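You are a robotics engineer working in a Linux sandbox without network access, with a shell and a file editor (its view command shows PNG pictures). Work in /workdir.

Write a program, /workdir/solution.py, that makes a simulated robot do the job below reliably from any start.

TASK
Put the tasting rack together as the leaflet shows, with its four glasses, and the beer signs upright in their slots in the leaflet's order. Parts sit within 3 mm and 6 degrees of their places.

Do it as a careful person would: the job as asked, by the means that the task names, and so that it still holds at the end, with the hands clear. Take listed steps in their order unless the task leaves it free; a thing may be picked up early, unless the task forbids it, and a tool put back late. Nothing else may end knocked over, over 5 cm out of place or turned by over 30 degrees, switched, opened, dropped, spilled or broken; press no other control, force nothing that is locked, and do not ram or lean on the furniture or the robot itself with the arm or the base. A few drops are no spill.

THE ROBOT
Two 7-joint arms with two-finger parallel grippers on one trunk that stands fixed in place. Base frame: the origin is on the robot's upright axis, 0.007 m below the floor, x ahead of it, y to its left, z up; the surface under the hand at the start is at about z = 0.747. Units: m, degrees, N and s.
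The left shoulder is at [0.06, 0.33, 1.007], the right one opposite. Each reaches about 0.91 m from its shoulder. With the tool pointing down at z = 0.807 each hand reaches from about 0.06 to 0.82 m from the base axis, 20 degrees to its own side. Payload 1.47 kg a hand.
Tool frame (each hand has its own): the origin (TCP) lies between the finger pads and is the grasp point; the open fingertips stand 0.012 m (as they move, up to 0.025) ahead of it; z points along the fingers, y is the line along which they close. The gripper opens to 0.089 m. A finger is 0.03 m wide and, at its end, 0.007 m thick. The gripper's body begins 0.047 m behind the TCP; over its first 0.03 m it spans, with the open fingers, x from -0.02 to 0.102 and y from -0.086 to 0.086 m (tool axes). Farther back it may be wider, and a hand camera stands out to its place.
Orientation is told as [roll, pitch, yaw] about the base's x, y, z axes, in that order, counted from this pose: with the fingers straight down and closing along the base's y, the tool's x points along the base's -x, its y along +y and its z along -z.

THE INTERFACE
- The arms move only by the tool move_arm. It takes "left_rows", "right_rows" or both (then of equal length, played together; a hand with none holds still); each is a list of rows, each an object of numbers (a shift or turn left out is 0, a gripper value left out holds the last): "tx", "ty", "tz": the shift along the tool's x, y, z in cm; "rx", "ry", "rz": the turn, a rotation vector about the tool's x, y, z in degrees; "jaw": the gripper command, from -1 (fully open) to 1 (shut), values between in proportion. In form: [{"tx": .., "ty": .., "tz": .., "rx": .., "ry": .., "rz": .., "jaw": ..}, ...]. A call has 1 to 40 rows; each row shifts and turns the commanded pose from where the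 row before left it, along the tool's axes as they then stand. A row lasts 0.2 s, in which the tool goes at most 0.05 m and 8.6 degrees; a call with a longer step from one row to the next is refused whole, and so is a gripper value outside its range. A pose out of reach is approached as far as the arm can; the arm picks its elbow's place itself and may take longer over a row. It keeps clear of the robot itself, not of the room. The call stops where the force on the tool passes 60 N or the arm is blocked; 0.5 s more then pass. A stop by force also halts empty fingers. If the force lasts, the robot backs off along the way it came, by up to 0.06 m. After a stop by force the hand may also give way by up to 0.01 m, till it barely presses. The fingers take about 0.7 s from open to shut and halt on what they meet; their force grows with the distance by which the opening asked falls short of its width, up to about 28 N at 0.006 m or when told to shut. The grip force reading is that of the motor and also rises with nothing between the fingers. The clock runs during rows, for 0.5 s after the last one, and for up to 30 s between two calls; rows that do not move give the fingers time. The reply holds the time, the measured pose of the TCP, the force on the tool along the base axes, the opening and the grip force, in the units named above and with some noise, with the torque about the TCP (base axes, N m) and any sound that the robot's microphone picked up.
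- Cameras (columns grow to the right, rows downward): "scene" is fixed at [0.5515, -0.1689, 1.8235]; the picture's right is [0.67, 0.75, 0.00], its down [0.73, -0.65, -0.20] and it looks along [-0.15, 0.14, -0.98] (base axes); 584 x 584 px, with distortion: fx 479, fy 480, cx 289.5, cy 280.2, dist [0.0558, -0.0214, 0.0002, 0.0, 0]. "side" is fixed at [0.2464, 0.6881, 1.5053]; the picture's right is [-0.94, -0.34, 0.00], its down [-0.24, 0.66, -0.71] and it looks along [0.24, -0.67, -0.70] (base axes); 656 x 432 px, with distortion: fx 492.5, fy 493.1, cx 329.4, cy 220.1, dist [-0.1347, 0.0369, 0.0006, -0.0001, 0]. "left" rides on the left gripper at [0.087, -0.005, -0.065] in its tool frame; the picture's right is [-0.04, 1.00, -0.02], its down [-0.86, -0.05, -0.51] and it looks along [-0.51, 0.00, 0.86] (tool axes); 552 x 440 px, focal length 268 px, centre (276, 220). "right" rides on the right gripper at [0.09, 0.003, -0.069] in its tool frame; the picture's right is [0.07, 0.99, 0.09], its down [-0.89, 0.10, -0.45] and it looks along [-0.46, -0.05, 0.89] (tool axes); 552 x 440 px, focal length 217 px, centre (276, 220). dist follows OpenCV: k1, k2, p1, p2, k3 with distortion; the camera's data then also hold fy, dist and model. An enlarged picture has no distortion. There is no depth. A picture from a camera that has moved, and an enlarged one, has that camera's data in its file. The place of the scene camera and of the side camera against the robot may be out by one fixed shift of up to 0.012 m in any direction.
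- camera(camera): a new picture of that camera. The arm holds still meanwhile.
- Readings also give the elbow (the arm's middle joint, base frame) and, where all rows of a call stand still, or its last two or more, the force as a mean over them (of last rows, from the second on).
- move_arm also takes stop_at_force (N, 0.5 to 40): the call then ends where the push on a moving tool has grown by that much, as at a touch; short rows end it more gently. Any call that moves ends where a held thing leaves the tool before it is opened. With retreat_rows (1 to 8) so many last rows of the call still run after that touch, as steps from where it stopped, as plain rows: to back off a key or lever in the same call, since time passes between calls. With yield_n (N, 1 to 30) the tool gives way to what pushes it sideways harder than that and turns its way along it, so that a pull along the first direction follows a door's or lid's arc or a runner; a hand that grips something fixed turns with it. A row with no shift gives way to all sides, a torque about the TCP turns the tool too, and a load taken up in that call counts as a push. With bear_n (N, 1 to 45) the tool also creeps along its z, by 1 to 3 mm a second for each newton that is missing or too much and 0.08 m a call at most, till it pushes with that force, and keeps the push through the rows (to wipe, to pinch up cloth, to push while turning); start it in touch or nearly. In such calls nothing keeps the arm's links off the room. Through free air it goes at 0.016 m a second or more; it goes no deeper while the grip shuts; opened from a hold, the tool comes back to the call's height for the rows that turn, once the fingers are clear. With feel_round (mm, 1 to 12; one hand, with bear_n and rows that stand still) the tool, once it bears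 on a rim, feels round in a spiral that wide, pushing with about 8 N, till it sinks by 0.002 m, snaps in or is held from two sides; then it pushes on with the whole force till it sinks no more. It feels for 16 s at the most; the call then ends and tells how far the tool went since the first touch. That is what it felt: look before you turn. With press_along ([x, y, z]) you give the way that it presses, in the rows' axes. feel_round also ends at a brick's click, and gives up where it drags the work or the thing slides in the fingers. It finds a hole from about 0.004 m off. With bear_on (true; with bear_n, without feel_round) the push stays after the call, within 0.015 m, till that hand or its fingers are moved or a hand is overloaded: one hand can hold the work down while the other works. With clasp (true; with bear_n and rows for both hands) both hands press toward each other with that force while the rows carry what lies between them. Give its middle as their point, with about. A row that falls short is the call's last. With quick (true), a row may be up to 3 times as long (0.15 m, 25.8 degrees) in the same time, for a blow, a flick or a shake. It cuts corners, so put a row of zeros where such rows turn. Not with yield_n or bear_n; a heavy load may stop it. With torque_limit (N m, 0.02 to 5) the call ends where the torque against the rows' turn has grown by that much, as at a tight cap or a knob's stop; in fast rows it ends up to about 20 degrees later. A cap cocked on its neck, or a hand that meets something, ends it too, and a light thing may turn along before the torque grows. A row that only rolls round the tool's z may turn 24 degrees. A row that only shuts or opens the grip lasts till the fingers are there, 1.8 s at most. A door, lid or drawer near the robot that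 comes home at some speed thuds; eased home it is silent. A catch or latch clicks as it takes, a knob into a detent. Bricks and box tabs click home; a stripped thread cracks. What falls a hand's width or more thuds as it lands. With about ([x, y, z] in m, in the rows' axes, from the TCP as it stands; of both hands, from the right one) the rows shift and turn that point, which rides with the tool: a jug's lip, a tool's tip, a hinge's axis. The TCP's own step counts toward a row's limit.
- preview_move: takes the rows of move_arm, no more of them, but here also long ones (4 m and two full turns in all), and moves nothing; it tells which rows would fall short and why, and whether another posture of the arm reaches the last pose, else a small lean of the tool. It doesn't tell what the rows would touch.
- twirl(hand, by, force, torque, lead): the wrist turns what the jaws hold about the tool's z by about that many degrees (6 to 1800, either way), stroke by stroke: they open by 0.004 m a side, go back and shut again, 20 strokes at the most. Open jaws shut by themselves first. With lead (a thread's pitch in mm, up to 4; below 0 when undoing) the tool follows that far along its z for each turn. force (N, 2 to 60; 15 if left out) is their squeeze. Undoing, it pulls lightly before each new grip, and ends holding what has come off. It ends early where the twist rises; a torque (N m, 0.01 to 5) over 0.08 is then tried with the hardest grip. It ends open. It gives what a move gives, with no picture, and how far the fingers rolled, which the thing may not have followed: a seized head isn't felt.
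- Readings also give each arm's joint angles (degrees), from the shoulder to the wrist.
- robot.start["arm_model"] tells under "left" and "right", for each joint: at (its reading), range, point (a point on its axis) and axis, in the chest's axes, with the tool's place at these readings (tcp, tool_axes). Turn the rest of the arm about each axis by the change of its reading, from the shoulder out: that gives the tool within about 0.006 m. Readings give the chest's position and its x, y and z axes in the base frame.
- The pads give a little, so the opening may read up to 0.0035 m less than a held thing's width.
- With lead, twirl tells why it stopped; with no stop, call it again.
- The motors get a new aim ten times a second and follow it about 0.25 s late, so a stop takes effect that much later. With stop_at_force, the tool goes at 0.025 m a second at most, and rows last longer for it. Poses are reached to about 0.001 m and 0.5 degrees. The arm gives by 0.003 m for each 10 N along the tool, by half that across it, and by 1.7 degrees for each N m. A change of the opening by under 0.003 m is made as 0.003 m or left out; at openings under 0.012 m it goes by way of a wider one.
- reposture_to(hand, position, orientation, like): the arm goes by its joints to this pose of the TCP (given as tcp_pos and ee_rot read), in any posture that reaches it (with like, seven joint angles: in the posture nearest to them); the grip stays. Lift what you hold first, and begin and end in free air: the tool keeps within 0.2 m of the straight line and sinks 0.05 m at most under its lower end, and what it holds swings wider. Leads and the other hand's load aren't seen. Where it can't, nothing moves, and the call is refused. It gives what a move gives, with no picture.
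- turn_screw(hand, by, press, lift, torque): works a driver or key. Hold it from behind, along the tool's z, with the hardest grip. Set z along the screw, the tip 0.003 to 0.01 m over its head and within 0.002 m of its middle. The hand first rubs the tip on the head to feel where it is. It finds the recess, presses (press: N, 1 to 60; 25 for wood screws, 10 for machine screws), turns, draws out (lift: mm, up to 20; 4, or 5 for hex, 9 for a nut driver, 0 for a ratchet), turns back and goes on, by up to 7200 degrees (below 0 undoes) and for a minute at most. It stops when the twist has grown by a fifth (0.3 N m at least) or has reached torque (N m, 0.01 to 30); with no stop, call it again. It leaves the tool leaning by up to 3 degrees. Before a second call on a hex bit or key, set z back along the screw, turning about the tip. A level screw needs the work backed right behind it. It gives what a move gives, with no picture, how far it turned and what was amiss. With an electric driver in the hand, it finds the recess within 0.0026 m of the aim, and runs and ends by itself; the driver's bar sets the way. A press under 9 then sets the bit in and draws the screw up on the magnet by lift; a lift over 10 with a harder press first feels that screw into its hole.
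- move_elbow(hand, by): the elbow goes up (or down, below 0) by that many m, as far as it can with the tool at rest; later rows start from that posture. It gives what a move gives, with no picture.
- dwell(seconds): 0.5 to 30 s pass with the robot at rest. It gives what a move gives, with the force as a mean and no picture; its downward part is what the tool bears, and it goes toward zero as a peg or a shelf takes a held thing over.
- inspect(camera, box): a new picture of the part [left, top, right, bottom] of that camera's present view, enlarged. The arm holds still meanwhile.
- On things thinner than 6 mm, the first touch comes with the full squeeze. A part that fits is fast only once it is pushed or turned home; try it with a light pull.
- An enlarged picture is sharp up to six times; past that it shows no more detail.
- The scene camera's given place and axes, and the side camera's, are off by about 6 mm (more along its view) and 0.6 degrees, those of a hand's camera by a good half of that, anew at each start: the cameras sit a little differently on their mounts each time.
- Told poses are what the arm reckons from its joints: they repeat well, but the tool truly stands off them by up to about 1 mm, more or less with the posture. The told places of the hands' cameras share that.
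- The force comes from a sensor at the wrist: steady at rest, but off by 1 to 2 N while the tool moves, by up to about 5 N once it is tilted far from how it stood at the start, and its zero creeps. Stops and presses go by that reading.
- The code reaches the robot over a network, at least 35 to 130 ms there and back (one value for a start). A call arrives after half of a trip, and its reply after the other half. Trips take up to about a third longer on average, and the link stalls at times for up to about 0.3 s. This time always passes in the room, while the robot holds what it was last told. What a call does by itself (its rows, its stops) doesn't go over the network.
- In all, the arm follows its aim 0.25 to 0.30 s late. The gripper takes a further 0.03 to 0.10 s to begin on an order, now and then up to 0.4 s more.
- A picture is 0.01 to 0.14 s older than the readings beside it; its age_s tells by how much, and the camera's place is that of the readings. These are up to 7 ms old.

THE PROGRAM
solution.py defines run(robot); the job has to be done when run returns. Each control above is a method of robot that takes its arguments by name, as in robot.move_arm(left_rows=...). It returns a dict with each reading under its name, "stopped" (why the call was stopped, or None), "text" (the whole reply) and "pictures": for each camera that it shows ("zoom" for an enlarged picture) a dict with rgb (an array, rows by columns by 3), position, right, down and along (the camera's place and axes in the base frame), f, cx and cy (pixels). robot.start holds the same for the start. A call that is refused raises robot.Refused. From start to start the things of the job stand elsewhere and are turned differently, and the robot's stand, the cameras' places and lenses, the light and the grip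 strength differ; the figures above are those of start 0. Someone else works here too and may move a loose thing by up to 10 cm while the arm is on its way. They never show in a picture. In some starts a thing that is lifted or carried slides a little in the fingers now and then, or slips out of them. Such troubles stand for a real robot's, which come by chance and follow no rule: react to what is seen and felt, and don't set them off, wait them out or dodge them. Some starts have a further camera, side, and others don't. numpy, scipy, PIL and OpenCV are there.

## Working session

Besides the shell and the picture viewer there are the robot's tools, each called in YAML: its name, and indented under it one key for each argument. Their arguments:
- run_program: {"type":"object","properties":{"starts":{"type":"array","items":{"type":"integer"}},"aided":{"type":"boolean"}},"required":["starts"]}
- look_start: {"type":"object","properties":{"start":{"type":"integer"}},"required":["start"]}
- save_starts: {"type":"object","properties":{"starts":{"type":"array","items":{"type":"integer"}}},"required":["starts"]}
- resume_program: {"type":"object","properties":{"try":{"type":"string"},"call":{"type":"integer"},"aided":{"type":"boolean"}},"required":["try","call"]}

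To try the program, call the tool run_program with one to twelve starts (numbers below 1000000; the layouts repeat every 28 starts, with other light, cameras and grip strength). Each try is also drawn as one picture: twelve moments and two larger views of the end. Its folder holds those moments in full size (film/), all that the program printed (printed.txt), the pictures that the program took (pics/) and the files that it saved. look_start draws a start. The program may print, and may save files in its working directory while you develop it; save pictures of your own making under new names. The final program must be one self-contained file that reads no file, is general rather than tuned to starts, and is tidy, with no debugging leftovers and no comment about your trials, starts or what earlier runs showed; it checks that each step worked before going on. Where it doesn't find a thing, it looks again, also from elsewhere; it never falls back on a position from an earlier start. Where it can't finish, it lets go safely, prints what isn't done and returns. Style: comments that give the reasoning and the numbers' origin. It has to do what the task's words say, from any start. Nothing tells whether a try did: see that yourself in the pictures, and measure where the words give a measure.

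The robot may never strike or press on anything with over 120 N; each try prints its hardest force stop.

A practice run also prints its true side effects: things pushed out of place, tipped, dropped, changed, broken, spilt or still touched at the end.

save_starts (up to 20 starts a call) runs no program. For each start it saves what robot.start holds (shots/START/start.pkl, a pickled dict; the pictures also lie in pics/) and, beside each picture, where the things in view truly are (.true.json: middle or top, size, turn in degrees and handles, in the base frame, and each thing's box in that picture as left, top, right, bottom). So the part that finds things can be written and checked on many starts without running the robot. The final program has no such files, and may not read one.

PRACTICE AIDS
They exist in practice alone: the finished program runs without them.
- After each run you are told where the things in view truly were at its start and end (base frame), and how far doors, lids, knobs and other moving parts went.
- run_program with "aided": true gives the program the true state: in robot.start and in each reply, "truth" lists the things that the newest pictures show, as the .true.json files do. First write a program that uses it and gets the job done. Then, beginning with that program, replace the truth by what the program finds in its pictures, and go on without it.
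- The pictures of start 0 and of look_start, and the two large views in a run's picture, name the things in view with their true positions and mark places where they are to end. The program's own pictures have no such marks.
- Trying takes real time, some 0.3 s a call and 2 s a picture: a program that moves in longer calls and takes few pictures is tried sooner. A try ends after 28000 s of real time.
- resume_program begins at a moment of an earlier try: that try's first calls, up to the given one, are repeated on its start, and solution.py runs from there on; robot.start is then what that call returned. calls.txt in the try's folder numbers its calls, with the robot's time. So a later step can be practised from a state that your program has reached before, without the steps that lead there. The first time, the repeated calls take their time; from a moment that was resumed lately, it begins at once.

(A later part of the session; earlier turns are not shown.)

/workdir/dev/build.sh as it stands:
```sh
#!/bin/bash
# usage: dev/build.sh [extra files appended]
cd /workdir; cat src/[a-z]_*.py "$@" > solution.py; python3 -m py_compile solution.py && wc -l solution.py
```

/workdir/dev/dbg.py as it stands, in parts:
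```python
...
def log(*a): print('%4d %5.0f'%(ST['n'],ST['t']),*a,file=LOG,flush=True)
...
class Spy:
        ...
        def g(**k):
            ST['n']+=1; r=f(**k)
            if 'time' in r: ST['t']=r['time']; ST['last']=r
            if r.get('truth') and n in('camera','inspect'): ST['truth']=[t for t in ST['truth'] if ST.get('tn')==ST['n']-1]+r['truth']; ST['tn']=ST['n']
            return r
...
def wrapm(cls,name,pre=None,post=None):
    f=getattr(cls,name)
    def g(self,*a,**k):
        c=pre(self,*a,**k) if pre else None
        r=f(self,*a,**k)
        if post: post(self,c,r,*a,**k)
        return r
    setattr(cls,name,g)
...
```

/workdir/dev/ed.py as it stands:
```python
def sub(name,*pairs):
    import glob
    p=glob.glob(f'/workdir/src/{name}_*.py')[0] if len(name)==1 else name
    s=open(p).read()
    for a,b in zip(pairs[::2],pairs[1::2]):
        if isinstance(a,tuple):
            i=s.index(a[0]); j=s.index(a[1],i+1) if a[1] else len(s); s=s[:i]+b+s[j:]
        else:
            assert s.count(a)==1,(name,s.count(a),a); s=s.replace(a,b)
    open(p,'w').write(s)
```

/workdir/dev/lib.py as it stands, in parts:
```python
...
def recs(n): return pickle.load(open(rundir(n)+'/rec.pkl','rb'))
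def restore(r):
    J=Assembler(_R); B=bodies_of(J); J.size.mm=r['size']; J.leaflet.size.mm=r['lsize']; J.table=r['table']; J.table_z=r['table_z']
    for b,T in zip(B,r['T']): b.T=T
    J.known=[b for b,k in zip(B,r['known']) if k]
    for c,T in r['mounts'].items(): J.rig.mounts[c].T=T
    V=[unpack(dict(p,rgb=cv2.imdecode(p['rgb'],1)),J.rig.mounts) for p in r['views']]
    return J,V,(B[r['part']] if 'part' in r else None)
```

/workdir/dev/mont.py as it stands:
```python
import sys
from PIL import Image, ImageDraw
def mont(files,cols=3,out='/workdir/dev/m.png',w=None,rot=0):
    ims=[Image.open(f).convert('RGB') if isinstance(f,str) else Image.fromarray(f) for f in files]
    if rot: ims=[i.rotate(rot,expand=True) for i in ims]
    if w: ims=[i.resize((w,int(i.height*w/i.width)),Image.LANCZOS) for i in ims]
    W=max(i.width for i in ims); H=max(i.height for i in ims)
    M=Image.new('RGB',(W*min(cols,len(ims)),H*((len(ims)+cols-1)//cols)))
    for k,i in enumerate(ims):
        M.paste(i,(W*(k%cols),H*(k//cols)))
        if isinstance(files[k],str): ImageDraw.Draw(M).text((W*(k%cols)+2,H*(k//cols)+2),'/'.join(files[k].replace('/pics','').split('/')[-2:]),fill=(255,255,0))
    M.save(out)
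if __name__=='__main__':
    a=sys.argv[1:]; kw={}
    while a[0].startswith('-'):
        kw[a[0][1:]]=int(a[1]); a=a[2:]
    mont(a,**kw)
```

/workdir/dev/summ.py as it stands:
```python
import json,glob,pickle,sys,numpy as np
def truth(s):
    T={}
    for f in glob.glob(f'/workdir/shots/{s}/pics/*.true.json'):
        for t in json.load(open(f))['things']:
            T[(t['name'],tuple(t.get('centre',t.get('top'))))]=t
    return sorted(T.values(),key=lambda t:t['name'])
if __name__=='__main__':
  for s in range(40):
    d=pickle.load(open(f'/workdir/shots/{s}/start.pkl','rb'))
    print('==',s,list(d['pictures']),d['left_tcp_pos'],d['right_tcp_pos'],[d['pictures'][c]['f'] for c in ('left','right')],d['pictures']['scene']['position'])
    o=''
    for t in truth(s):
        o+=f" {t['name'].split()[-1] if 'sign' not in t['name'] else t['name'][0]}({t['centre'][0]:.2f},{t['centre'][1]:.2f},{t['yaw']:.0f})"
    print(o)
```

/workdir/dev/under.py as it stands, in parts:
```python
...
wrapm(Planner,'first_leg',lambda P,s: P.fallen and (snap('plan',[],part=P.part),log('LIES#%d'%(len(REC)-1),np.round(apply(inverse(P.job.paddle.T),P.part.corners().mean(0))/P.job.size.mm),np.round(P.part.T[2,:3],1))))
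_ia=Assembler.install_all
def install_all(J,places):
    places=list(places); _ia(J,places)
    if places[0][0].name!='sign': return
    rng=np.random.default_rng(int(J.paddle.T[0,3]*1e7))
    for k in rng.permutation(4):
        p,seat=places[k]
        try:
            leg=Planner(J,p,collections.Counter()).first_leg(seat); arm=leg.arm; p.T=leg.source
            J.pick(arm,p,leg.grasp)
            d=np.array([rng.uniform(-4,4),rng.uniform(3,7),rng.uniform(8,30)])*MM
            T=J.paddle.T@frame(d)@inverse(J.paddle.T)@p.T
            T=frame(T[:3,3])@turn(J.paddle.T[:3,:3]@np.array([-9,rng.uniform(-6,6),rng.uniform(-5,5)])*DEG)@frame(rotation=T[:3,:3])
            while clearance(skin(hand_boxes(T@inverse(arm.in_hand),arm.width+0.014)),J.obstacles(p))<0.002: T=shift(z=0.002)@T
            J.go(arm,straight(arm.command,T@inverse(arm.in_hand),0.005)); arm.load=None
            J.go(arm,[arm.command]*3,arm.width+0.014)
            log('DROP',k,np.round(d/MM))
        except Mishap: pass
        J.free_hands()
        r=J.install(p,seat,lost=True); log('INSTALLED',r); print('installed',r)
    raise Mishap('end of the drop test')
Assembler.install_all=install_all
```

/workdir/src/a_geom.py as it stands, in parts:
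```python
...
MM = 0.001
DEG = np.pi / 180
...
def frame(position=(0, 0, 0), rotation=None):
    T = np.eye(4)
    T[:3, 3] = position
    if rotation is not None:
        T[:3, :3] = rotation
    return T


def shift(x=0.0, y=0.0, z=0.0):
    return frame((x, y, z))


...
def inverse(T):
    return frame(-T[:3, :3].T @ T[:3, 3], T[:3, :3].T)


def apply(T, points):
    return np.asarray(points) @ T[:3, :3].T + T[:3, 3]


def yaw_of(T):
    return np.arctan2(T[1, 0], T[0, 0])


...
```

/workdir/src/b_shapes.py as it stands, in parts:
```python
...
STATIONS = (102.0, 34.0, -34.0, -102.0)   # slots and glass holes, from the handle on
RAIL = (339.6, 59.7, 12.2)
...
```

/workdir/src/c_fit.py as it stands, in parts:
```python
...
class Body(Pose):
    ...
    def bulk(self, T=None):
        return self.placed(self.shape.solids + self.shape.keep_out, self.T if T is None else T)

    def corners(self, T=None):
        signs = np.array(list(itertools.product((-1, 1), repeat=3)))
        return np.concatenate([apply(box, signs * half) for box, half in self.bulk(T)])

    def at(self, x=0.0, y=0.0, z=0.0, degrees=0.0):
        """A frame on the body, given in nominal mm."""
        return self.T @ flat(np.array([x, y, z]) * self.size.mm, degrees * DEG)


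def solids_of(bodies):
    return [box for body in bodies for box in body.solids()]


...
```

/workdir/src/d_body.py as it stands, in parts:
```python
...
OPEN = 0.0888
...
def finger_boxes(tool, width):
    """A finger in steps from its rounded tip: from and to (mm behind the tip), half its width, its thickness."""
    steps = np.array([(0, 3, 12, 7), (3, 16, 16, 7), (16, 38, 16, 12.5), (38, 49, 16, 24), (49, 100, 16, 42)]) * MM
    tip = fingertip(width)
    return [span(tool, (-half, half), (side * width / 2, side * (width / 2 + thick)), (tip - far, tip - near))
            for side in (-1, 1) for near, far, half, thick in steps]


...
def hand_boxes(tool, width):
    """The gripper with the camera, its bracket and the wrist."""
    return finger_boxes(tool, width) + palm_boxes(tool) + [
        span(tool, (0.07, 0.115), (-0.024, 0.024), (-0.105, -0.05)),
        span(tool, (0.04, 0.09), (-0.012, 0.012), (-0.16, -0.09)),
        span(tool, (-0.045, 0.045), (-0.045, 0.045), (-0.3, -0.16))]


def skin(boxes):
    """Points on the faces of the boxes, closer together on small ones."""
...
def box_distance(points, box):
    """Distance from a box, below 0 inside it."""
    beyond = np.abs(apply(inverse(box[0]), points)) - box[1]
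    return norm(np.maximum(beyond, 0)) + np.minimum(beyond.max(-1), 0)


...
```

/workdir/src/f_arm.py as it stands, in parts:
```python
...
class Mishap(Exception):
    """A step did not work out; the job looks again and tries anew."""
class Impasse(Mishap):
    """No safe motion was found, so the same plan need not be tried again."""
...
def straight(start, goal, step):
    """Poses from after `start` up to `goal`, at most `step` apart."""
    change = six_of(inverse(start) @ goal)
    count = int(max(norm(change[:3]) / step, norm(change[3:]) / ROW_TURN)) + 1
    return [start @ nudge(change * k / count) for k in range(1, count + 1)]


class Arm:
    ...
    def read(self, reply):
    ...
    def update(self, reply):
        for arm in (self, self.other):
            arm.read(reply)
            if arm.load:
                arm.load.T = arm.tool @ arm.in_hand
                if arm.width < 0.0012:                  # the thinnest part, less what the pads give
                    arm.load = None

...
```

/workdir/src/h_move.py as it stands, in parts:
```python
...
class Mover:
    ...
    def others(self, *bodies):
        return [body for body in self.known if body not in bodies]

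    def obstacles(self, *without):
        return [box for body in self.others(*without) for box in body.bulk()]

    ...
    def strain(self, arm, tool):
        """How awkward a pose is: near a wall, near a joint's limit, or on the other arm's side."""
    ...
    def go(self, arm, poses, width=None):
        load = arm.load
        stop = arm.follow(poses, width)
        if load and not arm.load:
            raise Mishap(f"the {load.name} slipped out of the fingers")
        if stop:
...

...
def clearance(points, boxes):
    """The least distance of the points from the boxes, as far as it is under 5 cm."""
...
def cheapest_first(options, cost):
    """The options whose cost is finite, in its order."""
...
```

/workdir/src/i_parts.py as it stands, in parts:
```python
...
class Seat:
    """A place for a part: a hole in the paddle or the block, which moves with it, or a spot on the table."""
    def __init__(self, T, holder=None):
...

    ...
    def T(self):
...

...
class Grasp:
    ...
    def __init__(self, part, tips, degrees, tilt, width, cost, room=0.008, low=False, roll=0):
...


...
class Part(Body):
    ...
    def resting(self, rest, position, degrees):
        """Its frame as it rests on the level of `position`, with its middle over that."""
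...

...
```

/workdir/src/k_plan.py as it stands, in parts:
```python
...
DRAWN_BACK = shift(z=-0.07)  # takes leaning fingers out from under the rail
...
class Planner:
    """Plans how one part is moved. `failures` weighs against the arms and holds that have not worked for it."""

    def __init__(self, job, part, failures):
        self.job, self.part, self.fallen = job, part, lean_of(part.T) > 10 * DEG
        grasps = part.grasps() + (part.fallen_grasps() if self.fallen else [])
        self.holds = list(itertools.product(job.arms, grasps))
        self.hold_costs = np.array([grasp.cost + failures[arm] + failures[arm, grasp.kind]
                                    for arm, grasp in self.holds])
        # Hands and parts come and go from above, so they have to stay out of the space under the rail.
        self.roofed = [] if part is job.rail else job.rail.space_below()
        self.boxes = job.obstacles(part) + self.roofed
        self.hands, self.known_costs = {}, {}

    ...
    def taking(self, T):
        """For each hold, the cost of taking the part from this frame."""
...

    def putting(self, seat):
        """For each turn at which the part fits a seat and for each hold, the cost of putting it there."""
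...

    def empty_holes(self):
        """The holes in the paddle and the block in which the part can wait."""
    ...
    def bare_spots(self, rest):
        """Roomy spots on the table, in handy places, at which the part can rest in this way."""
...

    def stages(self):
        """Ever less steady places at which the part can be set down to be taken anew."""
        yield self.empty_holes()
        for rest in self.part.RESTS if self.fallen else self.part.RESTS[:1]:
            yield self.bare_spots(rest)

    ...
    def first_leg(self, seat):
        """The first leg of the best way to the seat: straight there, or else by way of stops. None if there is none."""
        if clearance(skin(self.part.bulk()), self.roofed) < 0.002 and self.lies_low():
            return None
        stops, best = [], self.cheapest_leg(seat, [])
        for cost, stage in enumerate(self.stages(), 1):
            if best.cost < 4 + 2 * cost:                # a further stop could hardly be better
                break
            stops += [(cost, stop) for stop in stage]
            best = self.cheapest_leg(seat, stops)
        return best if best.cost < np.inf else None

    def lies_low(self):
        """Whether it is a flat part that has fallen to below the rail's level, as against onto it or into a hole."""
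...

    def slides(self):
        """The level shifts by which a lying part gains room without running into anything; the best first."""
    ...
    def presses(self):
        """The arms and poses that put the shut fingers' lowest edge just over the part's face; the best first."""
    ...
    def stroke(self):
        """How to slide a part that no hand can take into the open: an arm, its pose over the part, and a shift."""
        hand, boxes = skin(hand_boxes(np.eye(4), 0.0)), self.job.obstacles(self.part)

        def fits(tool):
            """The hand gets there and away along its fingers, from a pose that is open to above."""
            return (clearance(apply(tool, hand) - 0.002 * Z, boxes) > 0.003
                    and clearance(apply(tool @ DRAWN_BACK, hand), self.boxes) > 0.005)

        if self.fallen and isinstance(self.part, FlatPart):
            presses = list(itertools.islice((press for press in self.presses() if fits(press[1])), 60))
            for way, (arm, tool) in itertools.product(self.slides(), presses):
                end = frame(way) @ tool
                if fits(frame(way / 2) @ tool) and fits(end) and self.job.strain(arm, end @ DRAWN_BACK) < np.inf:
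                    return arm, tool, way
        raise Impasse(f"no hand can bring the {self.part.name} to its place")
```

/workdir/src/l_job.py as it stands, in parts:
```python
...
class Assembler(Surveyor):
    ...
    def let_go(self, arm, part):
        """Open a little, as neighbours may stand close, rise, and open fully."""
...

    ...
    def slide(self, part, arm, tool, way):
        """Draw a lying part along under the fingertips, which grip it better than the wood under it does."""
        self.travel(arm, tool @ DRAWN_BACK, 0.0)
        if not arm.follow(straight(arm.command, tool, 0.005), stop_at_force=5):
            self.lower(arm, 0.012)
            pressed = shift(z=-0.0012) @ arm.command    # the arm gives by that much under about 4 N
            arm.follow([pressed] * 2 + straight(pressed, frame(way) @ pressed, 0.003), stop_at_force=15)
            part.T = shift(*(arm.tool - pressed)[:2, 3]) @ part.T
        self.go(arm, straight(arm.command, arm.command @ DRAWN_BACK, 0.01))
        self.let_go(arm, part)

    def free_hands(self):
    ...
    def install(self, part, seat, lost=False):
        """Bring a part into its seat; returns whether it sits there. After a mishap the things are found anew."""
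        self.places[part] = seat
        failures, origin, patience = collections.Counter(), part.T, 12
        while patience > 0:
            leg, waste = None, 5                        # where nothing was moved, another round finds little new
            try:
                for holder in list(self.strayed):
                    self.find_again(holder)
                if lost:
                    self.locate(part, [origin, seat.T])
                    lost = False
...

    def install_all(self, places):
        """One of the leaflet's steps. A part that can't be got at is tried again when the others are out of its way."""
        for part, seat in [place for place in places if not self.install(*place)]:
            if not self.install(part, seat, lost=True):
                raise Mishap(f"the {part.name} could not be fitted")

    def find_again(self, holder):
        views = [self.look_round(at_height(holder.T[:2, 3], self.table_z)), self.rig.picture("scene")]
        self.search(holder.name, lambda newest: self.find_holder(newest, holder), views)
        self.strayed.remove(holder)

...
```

View /workdir/dev/m.png

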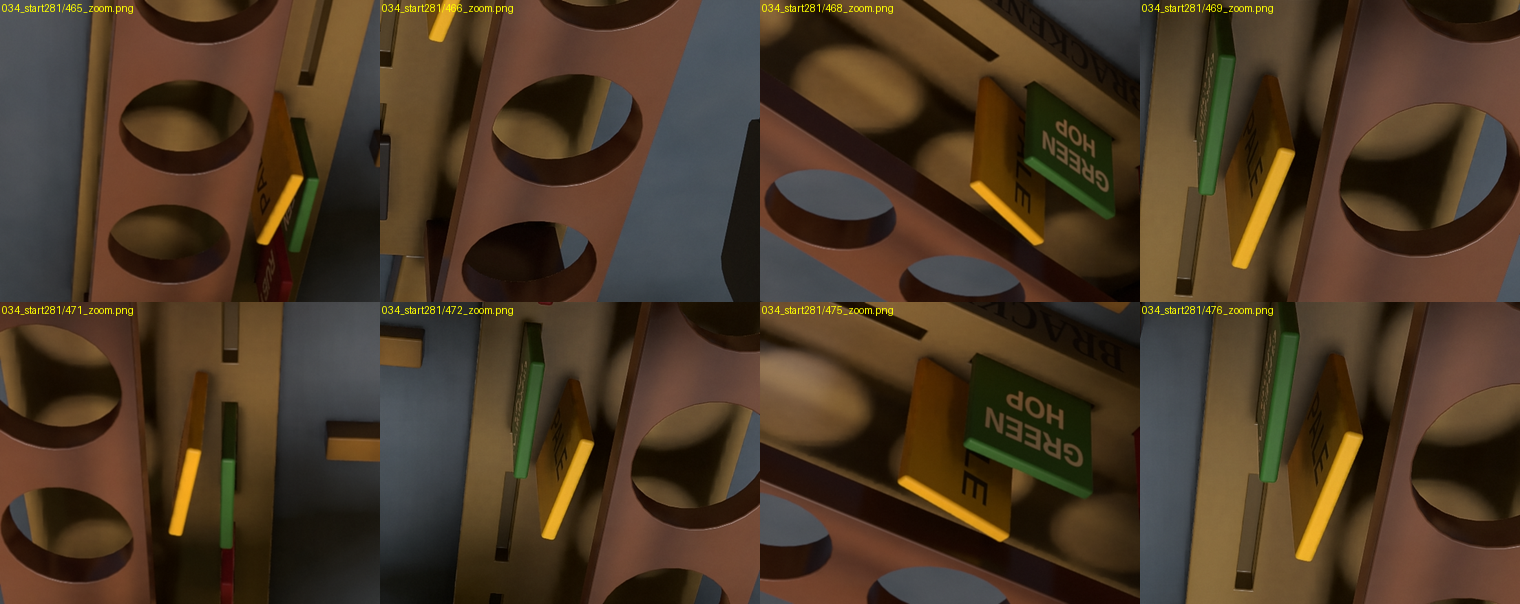

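```bash
cd /workdir && python3 - <<'E'
exec(open('dev/ed.py').read())
sub('k',
'''        hand, boxes = skin(hand_boxes(np.eye(4), 0.0)), self.job.obstacles(self.part)
''','''        shut, opened = (skin(hand_boxes(np.eye(4), width) + finger_boxes(np.eye(4), 0.0)) for width in (0.0, OPEN))
        boxes = self.job.obstacles(self.part)
''',
'''            """The hand gets there and away along its fingers, from a pose that is open to above."""
            return (clearance(apply(tool, hand) - 0.002 * Z, boxes) > 0.003
                    and clearance(apply(tool @ DRAWN_BACK, hand), self.boxes) > 0.005)
''','''            """The hand gets there and away along its fingers, from a pose at which it can open and rise."""
            return (clearance(apply(tool, shut) - 0.002 * Z, boxes) > 0.003
                    and clearance(apply(tool @ DRAWN_BACK, opened), self.boxes) > 0.003)
''',
'''                if fits(frame(way / 2) @ tool) and fits(end) and self.job.strain(arm, end @ DRAWN_BACK) < np.inf:
''','''                if self.job.strain(arm, end @ DRAWN_BACK) < np.inf and fits(frame(way / 2) @ tool) and fits(end):
''',
'''        if clearance(skin(self.part.bulk()), self.roofed) < 0.002 and self.lies_low():
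''','''        strays = [sign for sign in self.job.signs if sign in self.job.others(self.part) and not sign.seat]
        if clearance(skin(self.part.bulk(seat.T)), solids_of(strays)) < 0.002:
            raise Impasse(f"a sign lies in the {self.part.name}'s place")
        if clearance(skin(self.part.bulk()), self.roofed) < 0.002 and self.lies_low():
''',
'''    def stages(self):''','''    def spare_spot(self):
        """The handiest spot on the table for a part that has to make room for a while."""
        for seat in cheapest_first(self.bare_spots(0 * X), lambda spot: (self.putting(spot) + self.hold_costs).min()):
            return seat
        raise Impasse(f"there is no room to put the {self.part.name} down")

    def stages(self):''')
sub('l',
'''            pressed = shift(z=-0.0012) @ arm.command    # the arm gives by that much under about 4 N
''','''            pressed = shift(z=-0.0025) @ arm.command    # up to 1 mm of that is lost, the rest makes about 5 N
''',
'''        self.go(arm, straight(arm.command, arm.command @ DRAWN_BACK, 0.01))
        self.let_go(arm, part)
''','''        self.go(arm, straight(arm.command, arm.command @ DRAWN_BACK, 0.01))
        self.go(arm, [arm.command] * 3, OPEN)
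''',
'''        self.places[part] = seat
''','',
('''    def install_all(self, places):''','''    def find_again'''),
'''    def dig_out(self, sign):
        """Take the rail off for a sign that it hides or hems in. The sign waits in the block till the rail is back."""
        slot = next(seat for seat in Planner(self, sign).empty_holes() if seat.holder is self.block)
        freed = self.install(self.rail, Planner(self, self.rail).spare_spot()) and self.install(sign, slot, lost=True)
        return self.install(self.rail, self.places[self.rail]) and freed

    def install_all(self, places):
        """One of the leaflet's steps. A part that can't be got at is tried again when the others are out of its way."""
        places = dict(places)
        self.places.update(places)
        for part, seat in [place for place in places.items() if not self.install(*place)]:
            if not (self.install(part, seat, lost=True)
                    or part in self.signs and self.dig_out(part) and self.install(part, seat)):
                raise Mishap(f"the {part.name} could not be fitted")

''')
sub('k','''    def __init__(self, job, part, failures):
        self.job''','''    def __init__(self, job, part, failures=()):
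        failures = collections.Counter(failures)
        self.job''')
E
cat > dev/t25.py <<'E'
exec(open('/workdir/dev/lib.py').read())
for d in sorted(glob.glob('/workdir/runs/030_*')+glob.glob('/workdir/runs/029_*')):
    R=pickle.load(open(d+'/rec.pkl','rb')); r=[r for r in R if r['tag']=='measure' and 7<=r['part']<=10][-1]
    J,V,_=restore(r); T=[r for r in R if r['tag']=='measure'][0]['T'][4]
    J.rest.T=T; J.rest.shape.keep_out=[(np.array([0,0,-15]),np.array([150,50,8]))]
    try:
        P=Planner(J,J.rail); s=P.spare_spot(); leg=P.first_leg(s)
        print(d[-7:],len(P.bare_spots(0*X)),s.T[:2,3].round(2),round(yaw_of(s.T)/DEG),leg and '%.1f'%leg.cost,'%.0f'%(box_distance(J.rail.corners(s.T),J.table).max()/MM),end=' | ')
    except Impasse as e: print(d[-7:],e,end=' | ')
E
python3 dev/t25.py; cat > dev/t26.py <<'E'
exec(open('/workdir/dev/lib.py').read())
for run,k,y in (('32_287',2,-45),('30_88',3,-5)):
    R=recs(run); r=[r for r in R if r['tag']=='measure' and 7<=r['part']<=10][-1]
    J,V,_=restore(r); p=J.signs[k]
    p.T=p.resting(-90*X,J.paddle.at(STATIONS[k]+3,y)[:3,3],yaw_of(J.paddle.T)/DEG+8)
    P=Planner(J,p); Rm=J.paddle.T[:3,:3].T
    print(run,[np.round(Rm@w/MM)[:2] for w in P.slides()],len(P.presses()),[np.round(apply(inverse(J.paddle.T),g.T[:3,3])/MM)[:2] for g in J.glasses],np.isfinite(P.taking(p.T)).sum())
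E
echo; python3 dev/t26.py
```

```text
start76 2 [ 0.38 -0.29] 90 3.1 -35 | start77 there is no room to put the rail down | start78 there is no room to put the rail down | start79 2 [ 0.54 -0.26] 90 2.7 -56 | start80 1 [ 0.5  -0.25] 135 2.3 6 | start81 2 [ 0.49 -0.43] 135 7.3 46 | start82 there is no room to put the rail down | start83 there is no room to put the rail down | start84 1 [0.5  0.25] 0 2.2 -47 | start85 there is no room to put the rail down | start86 there is no room to put the rail down | start97 1 [ 0.5  -0.34] 0 5.3 -12 | tart106 there is no room to put the rail down | tart125 1 [ 0.51 -0.34] 0 5.8 -29 | start87 3 [ 0.37 -0.14] 90 2.3 -30 | start88 1 [ 0.5  -0.35] 0 3.4 -84 | start89 2 [ 0.35 -0.16] 90 2.5 -53 | start90 1 [ 0.45 -0.35] 135 3.3 -20 | start91 1 [ 0.53 -0.34] 0 35.9 -38 | start92 there is no room to put the rail down | start93 there is no room to put the rail down | start94 1 [ 0.63 -0.3 ] 90 2.4 -132 | start95 1 [ 0.41 -0.23] 90 2.9 -67 | start96 there is no room to put the rail down | 
32_287 [] 2946 [array([ -21., -116.]), array([-300.,   89.]), array([-199.,   -3.]), array([-381.,  -19.])] 0
30_88 [array([ -0., -35.]), array([-18., -30.]), array([ -0., -50.]), array([-25., -43.])] 2499 [array([-100.,  112.]), array([-273.,  245.]), array([-133., -100.]), array([-287.,  112.])] 0
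```

```bash
cd /workdir && python3 - <<'E'
exec(open('dev/ed.py').read())
sub('k',('''    def spare_spot(self):''','''    def stages'''),
'''    def spare_spot(self):
        """Where the rail can lie while it has to make room: on the block beside the signs' slots, or on the table."""
        def cost(seat):
            points = skin(self.part.bulk(seat.T))
            fits = clearance(points + 0.012 * Z, self.boxes) > 0.01 and box_distance(points, self.job.table).max() < 0
            return (self.putting(seat) + self.hold_costs).min() if fits else np.inf

        on_block = [Seat(self.job.block.at(42, y, RAIL[2], 90)) for y in range(-60, 61, 30)]
        for seat in cheapest_first(on_block + self.bare_spots(0 * X), cost):
            return seat
        raise Impasse("there is no room to put the rail down")

''')
E
python3 dev/t25.py
```

```text
start76 2 [ 0.53 -0.47] 3 1.9 -106 | start77 0 [ 0.56 -0.41] -47 2.1 -53 | start78 0 [ 0.61 -0.28] 9 2.1 -161 | start79 2 [ 0.54 -0.26] 90 2.7 -56 | start80 1 [ 0.69 -0.34] 7 2.0 -109 | start81 2 [ 0.58 -0.32] -5 4.6 -50 | start82 0 [ 0.55 -0.31] 3 2.5 -114 | start83 0 [ 0.59 -0.42] 41 2.1 -41 | start84 1 [ 0.52 -0.43] 4 1.8 -120 | start85 0 [ 0.5  -0.35] -4 2.1 -118 | start86 0 [ 0.54 -0.43] -37 1.7 -84 | start97 1 [ 0.54 -0.21] 3 4.0 -60 | tart106 0 [ 0.61 -0.28] 9 2.1 -161 | tart125 1 [ 0.54 -0.21] 3 4.1 -63 | start87 3 [ 0.56 -0.36] 9 2.6 -134 | start88 1 [ 0.53 -0.22] 7 3.1 -107 | start89 2 [ 0.58 -0.35] 4 2.0 -138 | start90 1 [ 0.52 -0.25] -24 2.9 -82 | start91 1 [ 0.55 -0.2 ] 13 3.5 -82 | start92 0 [ 0.45 -0.42] 20 2.2 -66 | start93 0 [ 0.61 -0.32] 9 2.5 -43 | start94 1 [ 0.63 -0.3 ] 90 2.4 -132 | start95 1 [ 0.56 -0.32] -7 2.3 -115 | start96 0 [ 0.46 -0.41] -26 2.4 -82 | 
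```

```bash
cd /workdir && python3 - <<'E'
exec(open('dev/ed.py').read())
sub('dev/under.py',"    for k in rng.permutation(4):\n","    for n,k in enumerate(rng.permutation(4)):\n        ST['nostroke']=n==0\n",
"        r=J.install(p,seat,lost=True); log('INSTALLED',r); print('installed',r)\n",
"        r=J.install(p,seat,lost=True) or J.dig_out(p) and J.install(p,seat); log('INSTALLED',r); print('installed',r)\n",
"_ia=Assembler","""_st=Planner.stroke
def stroke(P):
    if ST.get('nostroke') and P.job.rail.seat.holder: raise Impasse('no stroke on purpose')
    return _st(P)
Planner.stroke=stroke
wrapm(Assembler,'dig_out',lambda J,s:log('STROKE dig out'))
_ia=Assembler""")
E
dev/build.sh dev/dbg.py dev/under.py
```

```text
2776 solution.py
```

run_program:
  starts: [281,282,287,288,289,291]
  aided: true

```text
start 281: the program ran to its end; ended at 1442 s after 663 calls; force stops 0; side effects: none; picture: runs/035_start281/film.png
truly, at the start (base frame, m): tasting paddle middle [0.45, 0.063, 0.749], turned 81.0 degrees; rack upright middle [0.385, -0.348, 0.779], turned 86.0 degrees; rack upright middle [0.487, -0.355, 0.779], turned 86.0 degrees; glass rail middle [0.579, 0.124, 0.758], turned 107.0 degrees; tasting glass middle [0.287, 0.117, 0.787], turned -171.0 degrees; tasting glass middle [0.489, 0.472, 0.787], turned 28.0 degrees; tasting glass middle [0.391, 0.385, 0.787], turned 105.0 degrees; tasting glass middle [0.632, 0.336, 0.787], turned -2.0 degrees; red beer sign middle [0.416, -0.268, 0.771], turned 86.0 degrees; green beer sign middle [0.363, -0.264, 0.771], turned 86.0 degrees; yellow beer sign middle [0.521, -0.276, 0.771], turned -94.0 degrees; black beer sign middle [0.468, -0.272, 0.771], turned -94.0 degrees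; wooden rest middle [0.577, 0.102, 0.746], turned -99.0 degrees; slotted block middle [0.439, -0.306, 0.749], turned -94.0 degrees
truly, at the end (base frame, m): tasting paddle middle [0.46, 0.064, 0.749], turned 80.0 degrees; rack upright middle [0.407, -0.12, 0.779], turned 80.0 degrees; rack upright middle [0.459, 0.174, 0.779], turned 80.0 degrees; glass rail middle [0.433, 0.027, 0.805], turned 80.0 degrees; tasting glass middle [0.287, 0.117, 0.787], turned -171.0 degrees; tasting glass middle [0.489, 0.472, 0.787], turned 28.0 degrees; tasting glass middle [0.391, 0.385, 0.787], turned 105.0 degrees; tasting glass middle [0.632, 0.336, 0.787], turned -2.0 degrees; red beer sign middle [0.571, -0.133, 0.743], turned 45.0 degrees; green beer sign middle [0.483, -0.016, 0.771], turned 80.0 degrees; yellow beer sign middle [0.494, 0.05, 0.771], turned -100.0 degrees; black beer sign middle [0.506, 0.116, 0.771], turned -100.0 degrees; wooden rest middle [0.577, 0.102, 0.746], turned -99.0 degrees; rack leaflet middle [0.777, -0.019, 0.867], turned -85.0 degrees; slotted block middle [0.439, -0.306, 0.749], turned -94.0 degrees
Looking again: no stroke on purpose.
Looking again: no stroke on purpose.
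Looking again: no stroke on purpose.
Looking again: the fingers met something on their way to the sign.
Looking again: the fingers met something on their way to the sign.
Looking again: the fingers met something on their way to the sign.
Looking again: the fingers met something on their way to the sign.
Looking again: the fingers met something on their way to the sign.
Looking again: the fingers met something on their way to the sign.
Looking again: the fingers met something on their way to the sign.
Looking again: no place for the right hand to wait.
Looking again: the fingers met something on their way to the sign.
Looking again: the fingers met something on their way to the sign.
Looking again: the fingers met something on their way to the sign.
installed False
installed True
Looking again: no hand can bring the sign to its place.
installed True
installed True
Giving up: end of the drop test.
Not in place: sign, glass, glass, glass, glass.
BAD bygg u[(0.5), (0.5)] r[(0.6)] s[(1.1), (1.2), (0.8), (67.3)] g[(164.8), (163.1), (187.4), (229.5)]

start 282: the program ran to its end; ended at 1332 s after 614 calls; force stops 0; side effects: none; picture: runs/035_start282/film.png
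truly, at the start (base frame, m): tasting paddle middle [0.465, 0.016, 0.75], turned 91.0 degrees; rack upright middle [0.479, -0.383, 0.779], turned 53.0 degrees; rack upright middle [0.558, -0.441, 0.779], turned 53.0 degrees; glass rail middle [0.688, -0.043, 0.759], turned -80.0 degrees; tasting glass middle [0.483, 0.257, 0.787], turned -97.0 degrees; tasting glass middle [0.37, 0.328, 0.787], turned 50.0 degrees; tasting glass middle [0.675, 0.312, 0.787], turned -39.0 degrees; tasting glass middle [0.756, 0.211, 0.787], turned -140.0 degrees; red beer sign middle [0.627, -0.394, 0.771], turned 53.0 degrees; green beer sign middle [0.504, -0.303, 0.771], turned 53.0 degrees; yellow beer sign middle [0.586, -0.364, 0.771], turned 53.0 degrees; black beer sign middle [0.545, -0.333, 0.771], turned 53.0 degrees; slotted block middle [0.545, -0.376, 0.75], turned -127.0 degrees; wooden rest middle [0.681, -0.047, 0.747], turned -83.0 degrees
truly, at the end (base frame, m): tasting paddle middle [0.466, 0.016, 0.75], turned 91.0 degrees; rack upright middle [0.45, -0.168, 0.779], turned 91.0 degrees; rack upright middle [0.444, 0.12, 0.779], turned 91.0 degrees; glass rail middle [0.447, -0.024, 0.804], turned -89.0 degrees; tasting glass middle [0.483, 0.257, 0.787], turned -97.0 degrees; tasting glass middle [0.37, 0.328, 0.787], turned 50.0 degrees; tasting glass middle [0.675, 0.312, 0.787], turned -39.0 degrees; tasting glass middle [0.756, 0.211, 0.787], turned -140.0 degrees; red beer sign middle [0.505, -0.12, 0.771], turned 91.0 degrees; green beer sign middle [0.503, -0.055, 0.771], turned 91.0 degrees; yellow beer sign middle [0.501, 0.01, 0.771], turned -89.0 degrees; black beer sign middle [0.5, 0.076, 0.771], turned 91.0 degrees; wooden rest middle [0.68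, -0.047, 0.747], turned -83.0 degrees; rack leaflet middle [0.882, -0.076, 0.87], turned -97.0 degrees; slotted block middle [0.545, -0.376, 0.75], turned -127.0 degrees
installed True
installed True
Looking again: the fingers met something on their way to the sign.
installed True
installed True
Giving up: end of the drop test.
Not in place: glass, glass, glass, glass.
BAD bygr u[(0.5), (0.5)] r[(0.9)] s[(1.6), (0.5), (0.5), (1.0)] g[(188.4), (251.8), (315.9), (380.2)]

start 287: the program ran to its end; ended at 2215 s after 1062 calls; force stops 0; side effects: none; picture: runs/035_start287/film.png
truly, at the start (base frame, m): tasting paddle middle [0.542, 0.134, 0.744], turned -80.0 degrees; rack upright middle [0.673, -0.269, 0.772], turned 123.0 degrees; rack upright middle [0.753, -0.216, 0.772], turned 123.0 degrees; glass rail middle [0.667, 0.081, 0.754], turned 81.0 degrees; tasting glass middle [0.451, 0.544, 0.78], turned -91.0 degrees; tasting glass middle [0.571, 0.482, 0.78], turned -173.0 degrees; tasting glass middle [0.419, 0.173, 0.78], turned 168.0 degrees; tasting glass middle [0.499, 0.368, 0.78], turned 23.0 degrees; red beer sign middle [0.65, -0.192, 0.764], turned 123.0 degrees; green beer sign middle [0.608, -0.219, 0.764], turned 123.0 degrees; yellow beer sign middle [0.733, -0.137, 0.764], turned -57.0 degrees; black beer sign middle [0.692, -0.164, 0.764], turned -57.0 degrees; slotted block middle [0.689, -0.206, 0.744], turned -57.0 degrees; wooden rest middle [0.678, 0.083, 0.742], turned -80.0 degrees; rack leaflet middle [0.839, 0.254, 0.87], turned -76.0 degrees
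truly, at the end (base frame, m): tasting paddle middle [0.525, 0.151, 0.744], turned -75.0 degrees; rack upright middle [0.498, 0.328, 0.772], turned 105.0 degrees; rack upright middle [0.571, 0.058, 0.772], turned 105.0 degrees; glass rail middle [0.534, 0.193, 0.797], turned 105.0 degrees; tasting glass middle [0.451, 0.544, 0.78], turned -91.0 degrees; tasting glass middle [0.571, 0.482, 0.78], turned -173.0 degrees; tasting glass middle [0.419, 0.173, 0.78], turned 168.0 degrees; tasting glass middle [0.497, 0.371, 0.78], turned 22.0 degrees; red beer sign middle [0.458, 0.271, 0.764], turned 105.0 degrees; green beer sign middle [0.474, 0.21, 0.764], turned 105.0 degrees; yellow beer sign middle [0.49, 0.149, 0.764], turned -75.0 degrees; black beer sign middle [0.507, 0.087, 0.764], turned -75.0 degrees; wooden rest middle [0.679, 0.082, 0.742], turned -80.0 degrees; rack leaflet middle [0.839, 0.254, 0.87], turned -76.0 degrees; slotted block middle [0.697, -0.204, 0.744], turned -56.0 degrees
Looking again: no stroke on purpose.
Looking again: no stroke on purpose.
Looking again: no stroke on purpose.
Looking again: the sign slipped out of the fingers.
Looking again: the sign is not where it should be.
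Looking again: the left arm stopped: stopped in row 1 (right hand): the held thing left the tool; the commanded pose is now the measured one.
installed True
Looking again: no place for the right hand to wait.
Looking again: no place for the right hand to wait.
Looking again: no place for the right hand to wait.
Looking again: the paddle is not where it was.
Looking again: no free way for the right hand.
installed True
Looking again: no hand can bring the sign to its place.
Looking again: no hand can bring the sign to its place.
Looking again: no hand can bring the sign to its place.
Looking again: the sign is not where it should be.
installed True
Looking again: the sign slipped out of the fingers.
installed True
Giving up: end of the drop test.
Not in place: glass, glass, glass, glass.
BAD by/180gr u[(0.6), (0.6)] r[(1.0)] s[(0.8), (1.3), (0.8), (0.6)] g[(158.5), (125.4), (119.8), (88.8)]

start 288: the program ran to its end; ended at 2317 s after 1073 calls; force stops 0; side effects: none; picture: runs/035_start288/film.png
truly, at the start (base frame, m): tasting paddle middle [0.409, -0.033, 0.743], turned -84.0 degrees; rack upright middle [0.348, -0.466, 0.772], turned 110.0 degrees; rack upright middle [0.442, -0.431, 0.772], turned 110.0 degrees; glass rail middle [0.656, -0.203, 0.749], turned -79.0 degrees; tasting glass middle [0.432, 0.317, 0.781], turned 89.0 degrees; tasting glass middle [0.555, 0.243, 0.781], turned 21.0 degrees; tasting glass middle [0.607, 0.351, 0.781], turned 21.0 degrees; tasting glass middle [0.709, 0.165, 0.781], turned -105.0 degrees; red beer sign middle [0.343, -0.382, 0.764], turned 110.0 degrees; green beer sign middle [0.392, -0.364, 0.764], turned -70.0 degrees; yellow beer sign middle [0.294, -0.4, 0.764], turned -70.0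 degrees; black beer sign middle [0.441, -0.347, 0.764], turned 110.0 degrees; slotted block middle [0.38, -0.406, 0.743], turned -70.0 degrees; wooden rest middle [0.619, -0.142, 0.741], turned -100.0 degrees
truly, at the end (base frame, m): 
Looking again: the sign cannot be found.
Looking again: the sign cannot be found.
Looking again: no stroke on purpose.
installed True
Looking again: no hand can bring the sign to its place.
Looking again: no hand can bring the sign to its place.
Looking again: no hand can bring the sign to its place.
installed True
Looking again: no place for the right hand to wait.
installed True
installed True
Giving up: end of the drop test.
Not in place: glass, glass, glass, glass.
no truth

start 289: the program ran to its end; ended at 1213 s after 579 calls; force stops 0; side effects: the hand isn't clear of rack glass; picture: runs/035_start289/film.png
truly, at the start (base frame, m): tasting paddle middle [0.549, 0.047, 0.743], turned -83.0 degrees; rack upright middle [0.62, -0.327, 0.774], turned 99.0 degrees; rack upright middle [0.726, -0.311, 0.774], turned 99.0 degrees; glass rail middle [0.67, 0.066, 0.753], turned 93.0 degrees; tasting glass middle [0.537, 0.319, 0.783], turned 138.0 degrees; tasting glass middle [0.612, 0.372, 0.783], turned -149.0 degrees; tasting glass middle [0.406, 0.198, 0.783], turned 89.0 degrees; tasting glass middle [0.416, 0.345, 0.783], turned 126.0 degrees; red beer sign middle [0.632, -0.239, 0.766], turned 99.0 degrees; green beer sign middle [0.687, -0.23, 0.766], turned 99.0 degrees; yellow beer sign middle [0.743, -0.221, 0.766], turned 99.0 degrees; black beer sign middle [0.577, -0.247, 0.766], turned 99.0 degrees; slotted block middle [0.666, -0.271, 0.743], turned -81.0 degrees; wooden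 rest middle [0.686, 0.076, 0.74], turned -77.0 degrees
truly, at the end (base frame, m): tasting paddle middle [0.549, 0.047, 0.743], turned -83.0 degrees; rack upright middle [0.548, 0.248, 0.774], turned 97.0 degrees; rack upright middle [0.585, -0.063, 0.774], turned 97.0 degrees; glass rail middle [0.566, 0.093, 0.802], turned 97.0 degrees; tasting glass middle [0.537, 0.319, 0.783], turned 138.0 degrees; tasting glass middle [0.612, 0.372, 0.783], turned -149.0 degrees; tasting glass middle [0.406, 0.198, 0.783], turned 89.0 degrees; tasting glass middle [0.416, 0.345, 0.783], turned 126.0 degrees; red beer sign middle [0.494, 0.19, 0.766], turned 97.0 degrees; green beer sign middle [0.502, 0.12, 0.766], turned 97.0 degrees; yellow beer sign middle [0.51, 0.05, 0.766], turned 97.0 degrees; black beer sign middle [0.519, -0.021, 0.766], turned 97.0 degrees; wooden rest middle [0.686, 0.076, 0.74], turned -77.0 degrees; slotted block middle [0.665, -0.271, 0.743], turned -81.0 degrees; rack leaflet middle [0.883, 0.194, 0.87], turned -92.0 degrees
Looking again: no stroke on purpose.
Looking again: no stroke on purpose.
Looking again: no stroke on purpose.
installed True
installed True
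installed True
installed True
Giving up: end of the drop test.
Not in place: glass, glass, glass, glass.
BAD bygr u[(0.9), (0.9)] r[(1.3)] s[(1.1), (1.2), (1.0), (0.9)] g[(273.5), (217.4), (172.5), (123.8)]

start 291: the program ran to its end; ended at 1203 s after 604 calls; force stops 0; side effects: none; picture: runs/035_start291/film.png
truly, at the start (base frame, m): tasting paddle middle [0.544, 0.017, 0.753], turned -103.0 degrees; rack upright middle [0.536, -0.321, 0.781], turned -96.0 degrees; rack upright middle [0.629, -0.333, 0.781], turned 82.0 degrees; glass rail middle [0.715, 0.045, 0.762], turned 61.0 degrees; tasting glass middle [0.749, 0.264, 0.788], turned 130.0 degrees; tasting glass middle [0.547, 0.347, 0.788], turned -112.0 degrees; tasting glass middle [0.46, 0.227, 0.788], turned 25.0 degrees; tasting glass middle [0.65, 0.394, 0.788], turned 5.0 degrees; red beer sign middle [0.616, -0.256, 0.773], turned -98.0 degrees; green beer sign middle [0.52, -0.243, 0.773], turned 82.0 degrees; yellow beer sign middle [0.568, -0.249, 0.773], turned 82.0 degrees; black beer sign middle [0.665, -0.262, 0.773], turned -98.0 degrees; slotted block middle [0.588, -0.285, 0.753], turned -98.0 degrees; wooden rest middle [0.691, 0.036, 0.751], turned -104.0 degrees
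truly, at the end (base frame, m): tasting paddle middle [0.545, 0.017, 0.753], turned -103.0 degrees; rack upright middle [0.604, 0.182, 0.781], turned -103.0 degrees; rack upright middle [0.54, -0.083, 0.781], turned 77.0 degrees; glass rail middle [0.572, 0.049, 0.805], turned 76.0 degrees; tasting glass middle [0.749, 0.264, 0.788], turned 130.0 degrees; tasting glass middle [0.547, 0.347, 0.788], turned -112.0 degrees; tasting glass middle [0.459, 0.228, 0.788], turned 26.0 degrees; tasting glass middle [0.65, 0.394, 0.788], turned 5.0 degrees; red beer sign middle [0.543, 0.152, 0.773], turned 76.0 degrees; green beer sign middle [0.427, 0.12, 0.766], turned 136.0 degrees; yellow beer sign middle [0.514, 0.032, 0.773], turned -104.0 degrees; black beer sign middle [0.5, -0.028, 0.773], turned -103.0 degrees; wooden rest middle [0.691, 0.036, 0.751], turned -104.0 degrees; slotted block middle [0.588, -0.285, 0.753], turned -98.0 degrees; rack leaflet middle [0.923, 0.045, 0.886], turned -96.0 degrees
Looking again: no stroke on purpose.
Looking again: no stroke on purpose.
Looking again: no stroke on purpose.
Looking again: the fingers met something on their way to the sign.
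Looking again: the fingers met something on their way to the sign.
Looking again: the fingers met something on their way to the sign.
Looking again: the fingers met something on their way to the sign.
Looking again: the fingers met something on their way to the sign.
Looking again: the fingers met something on their way to the sign.
Looking again: the fingers met something on their way to the sign.
Looking again: the fingers met something on their way to the sign.
Looking again: the fingers met something on their way to the sign.
Looking again: the fingers met something on their way to the sign.
Looking again: the fingers met something on their way to the sign.
installed False
installed True
installed True
installed True
Giving up: end of the drop test.
Not in place: sign, glass, glass, glass, glass.
BAD byyr u[(0.3), (0.3)] r[(0.9)] s[(0.7), (0.4), (61.5), (0.3)] g[(284.2), (234.4), (191.8), (162.1)]
```

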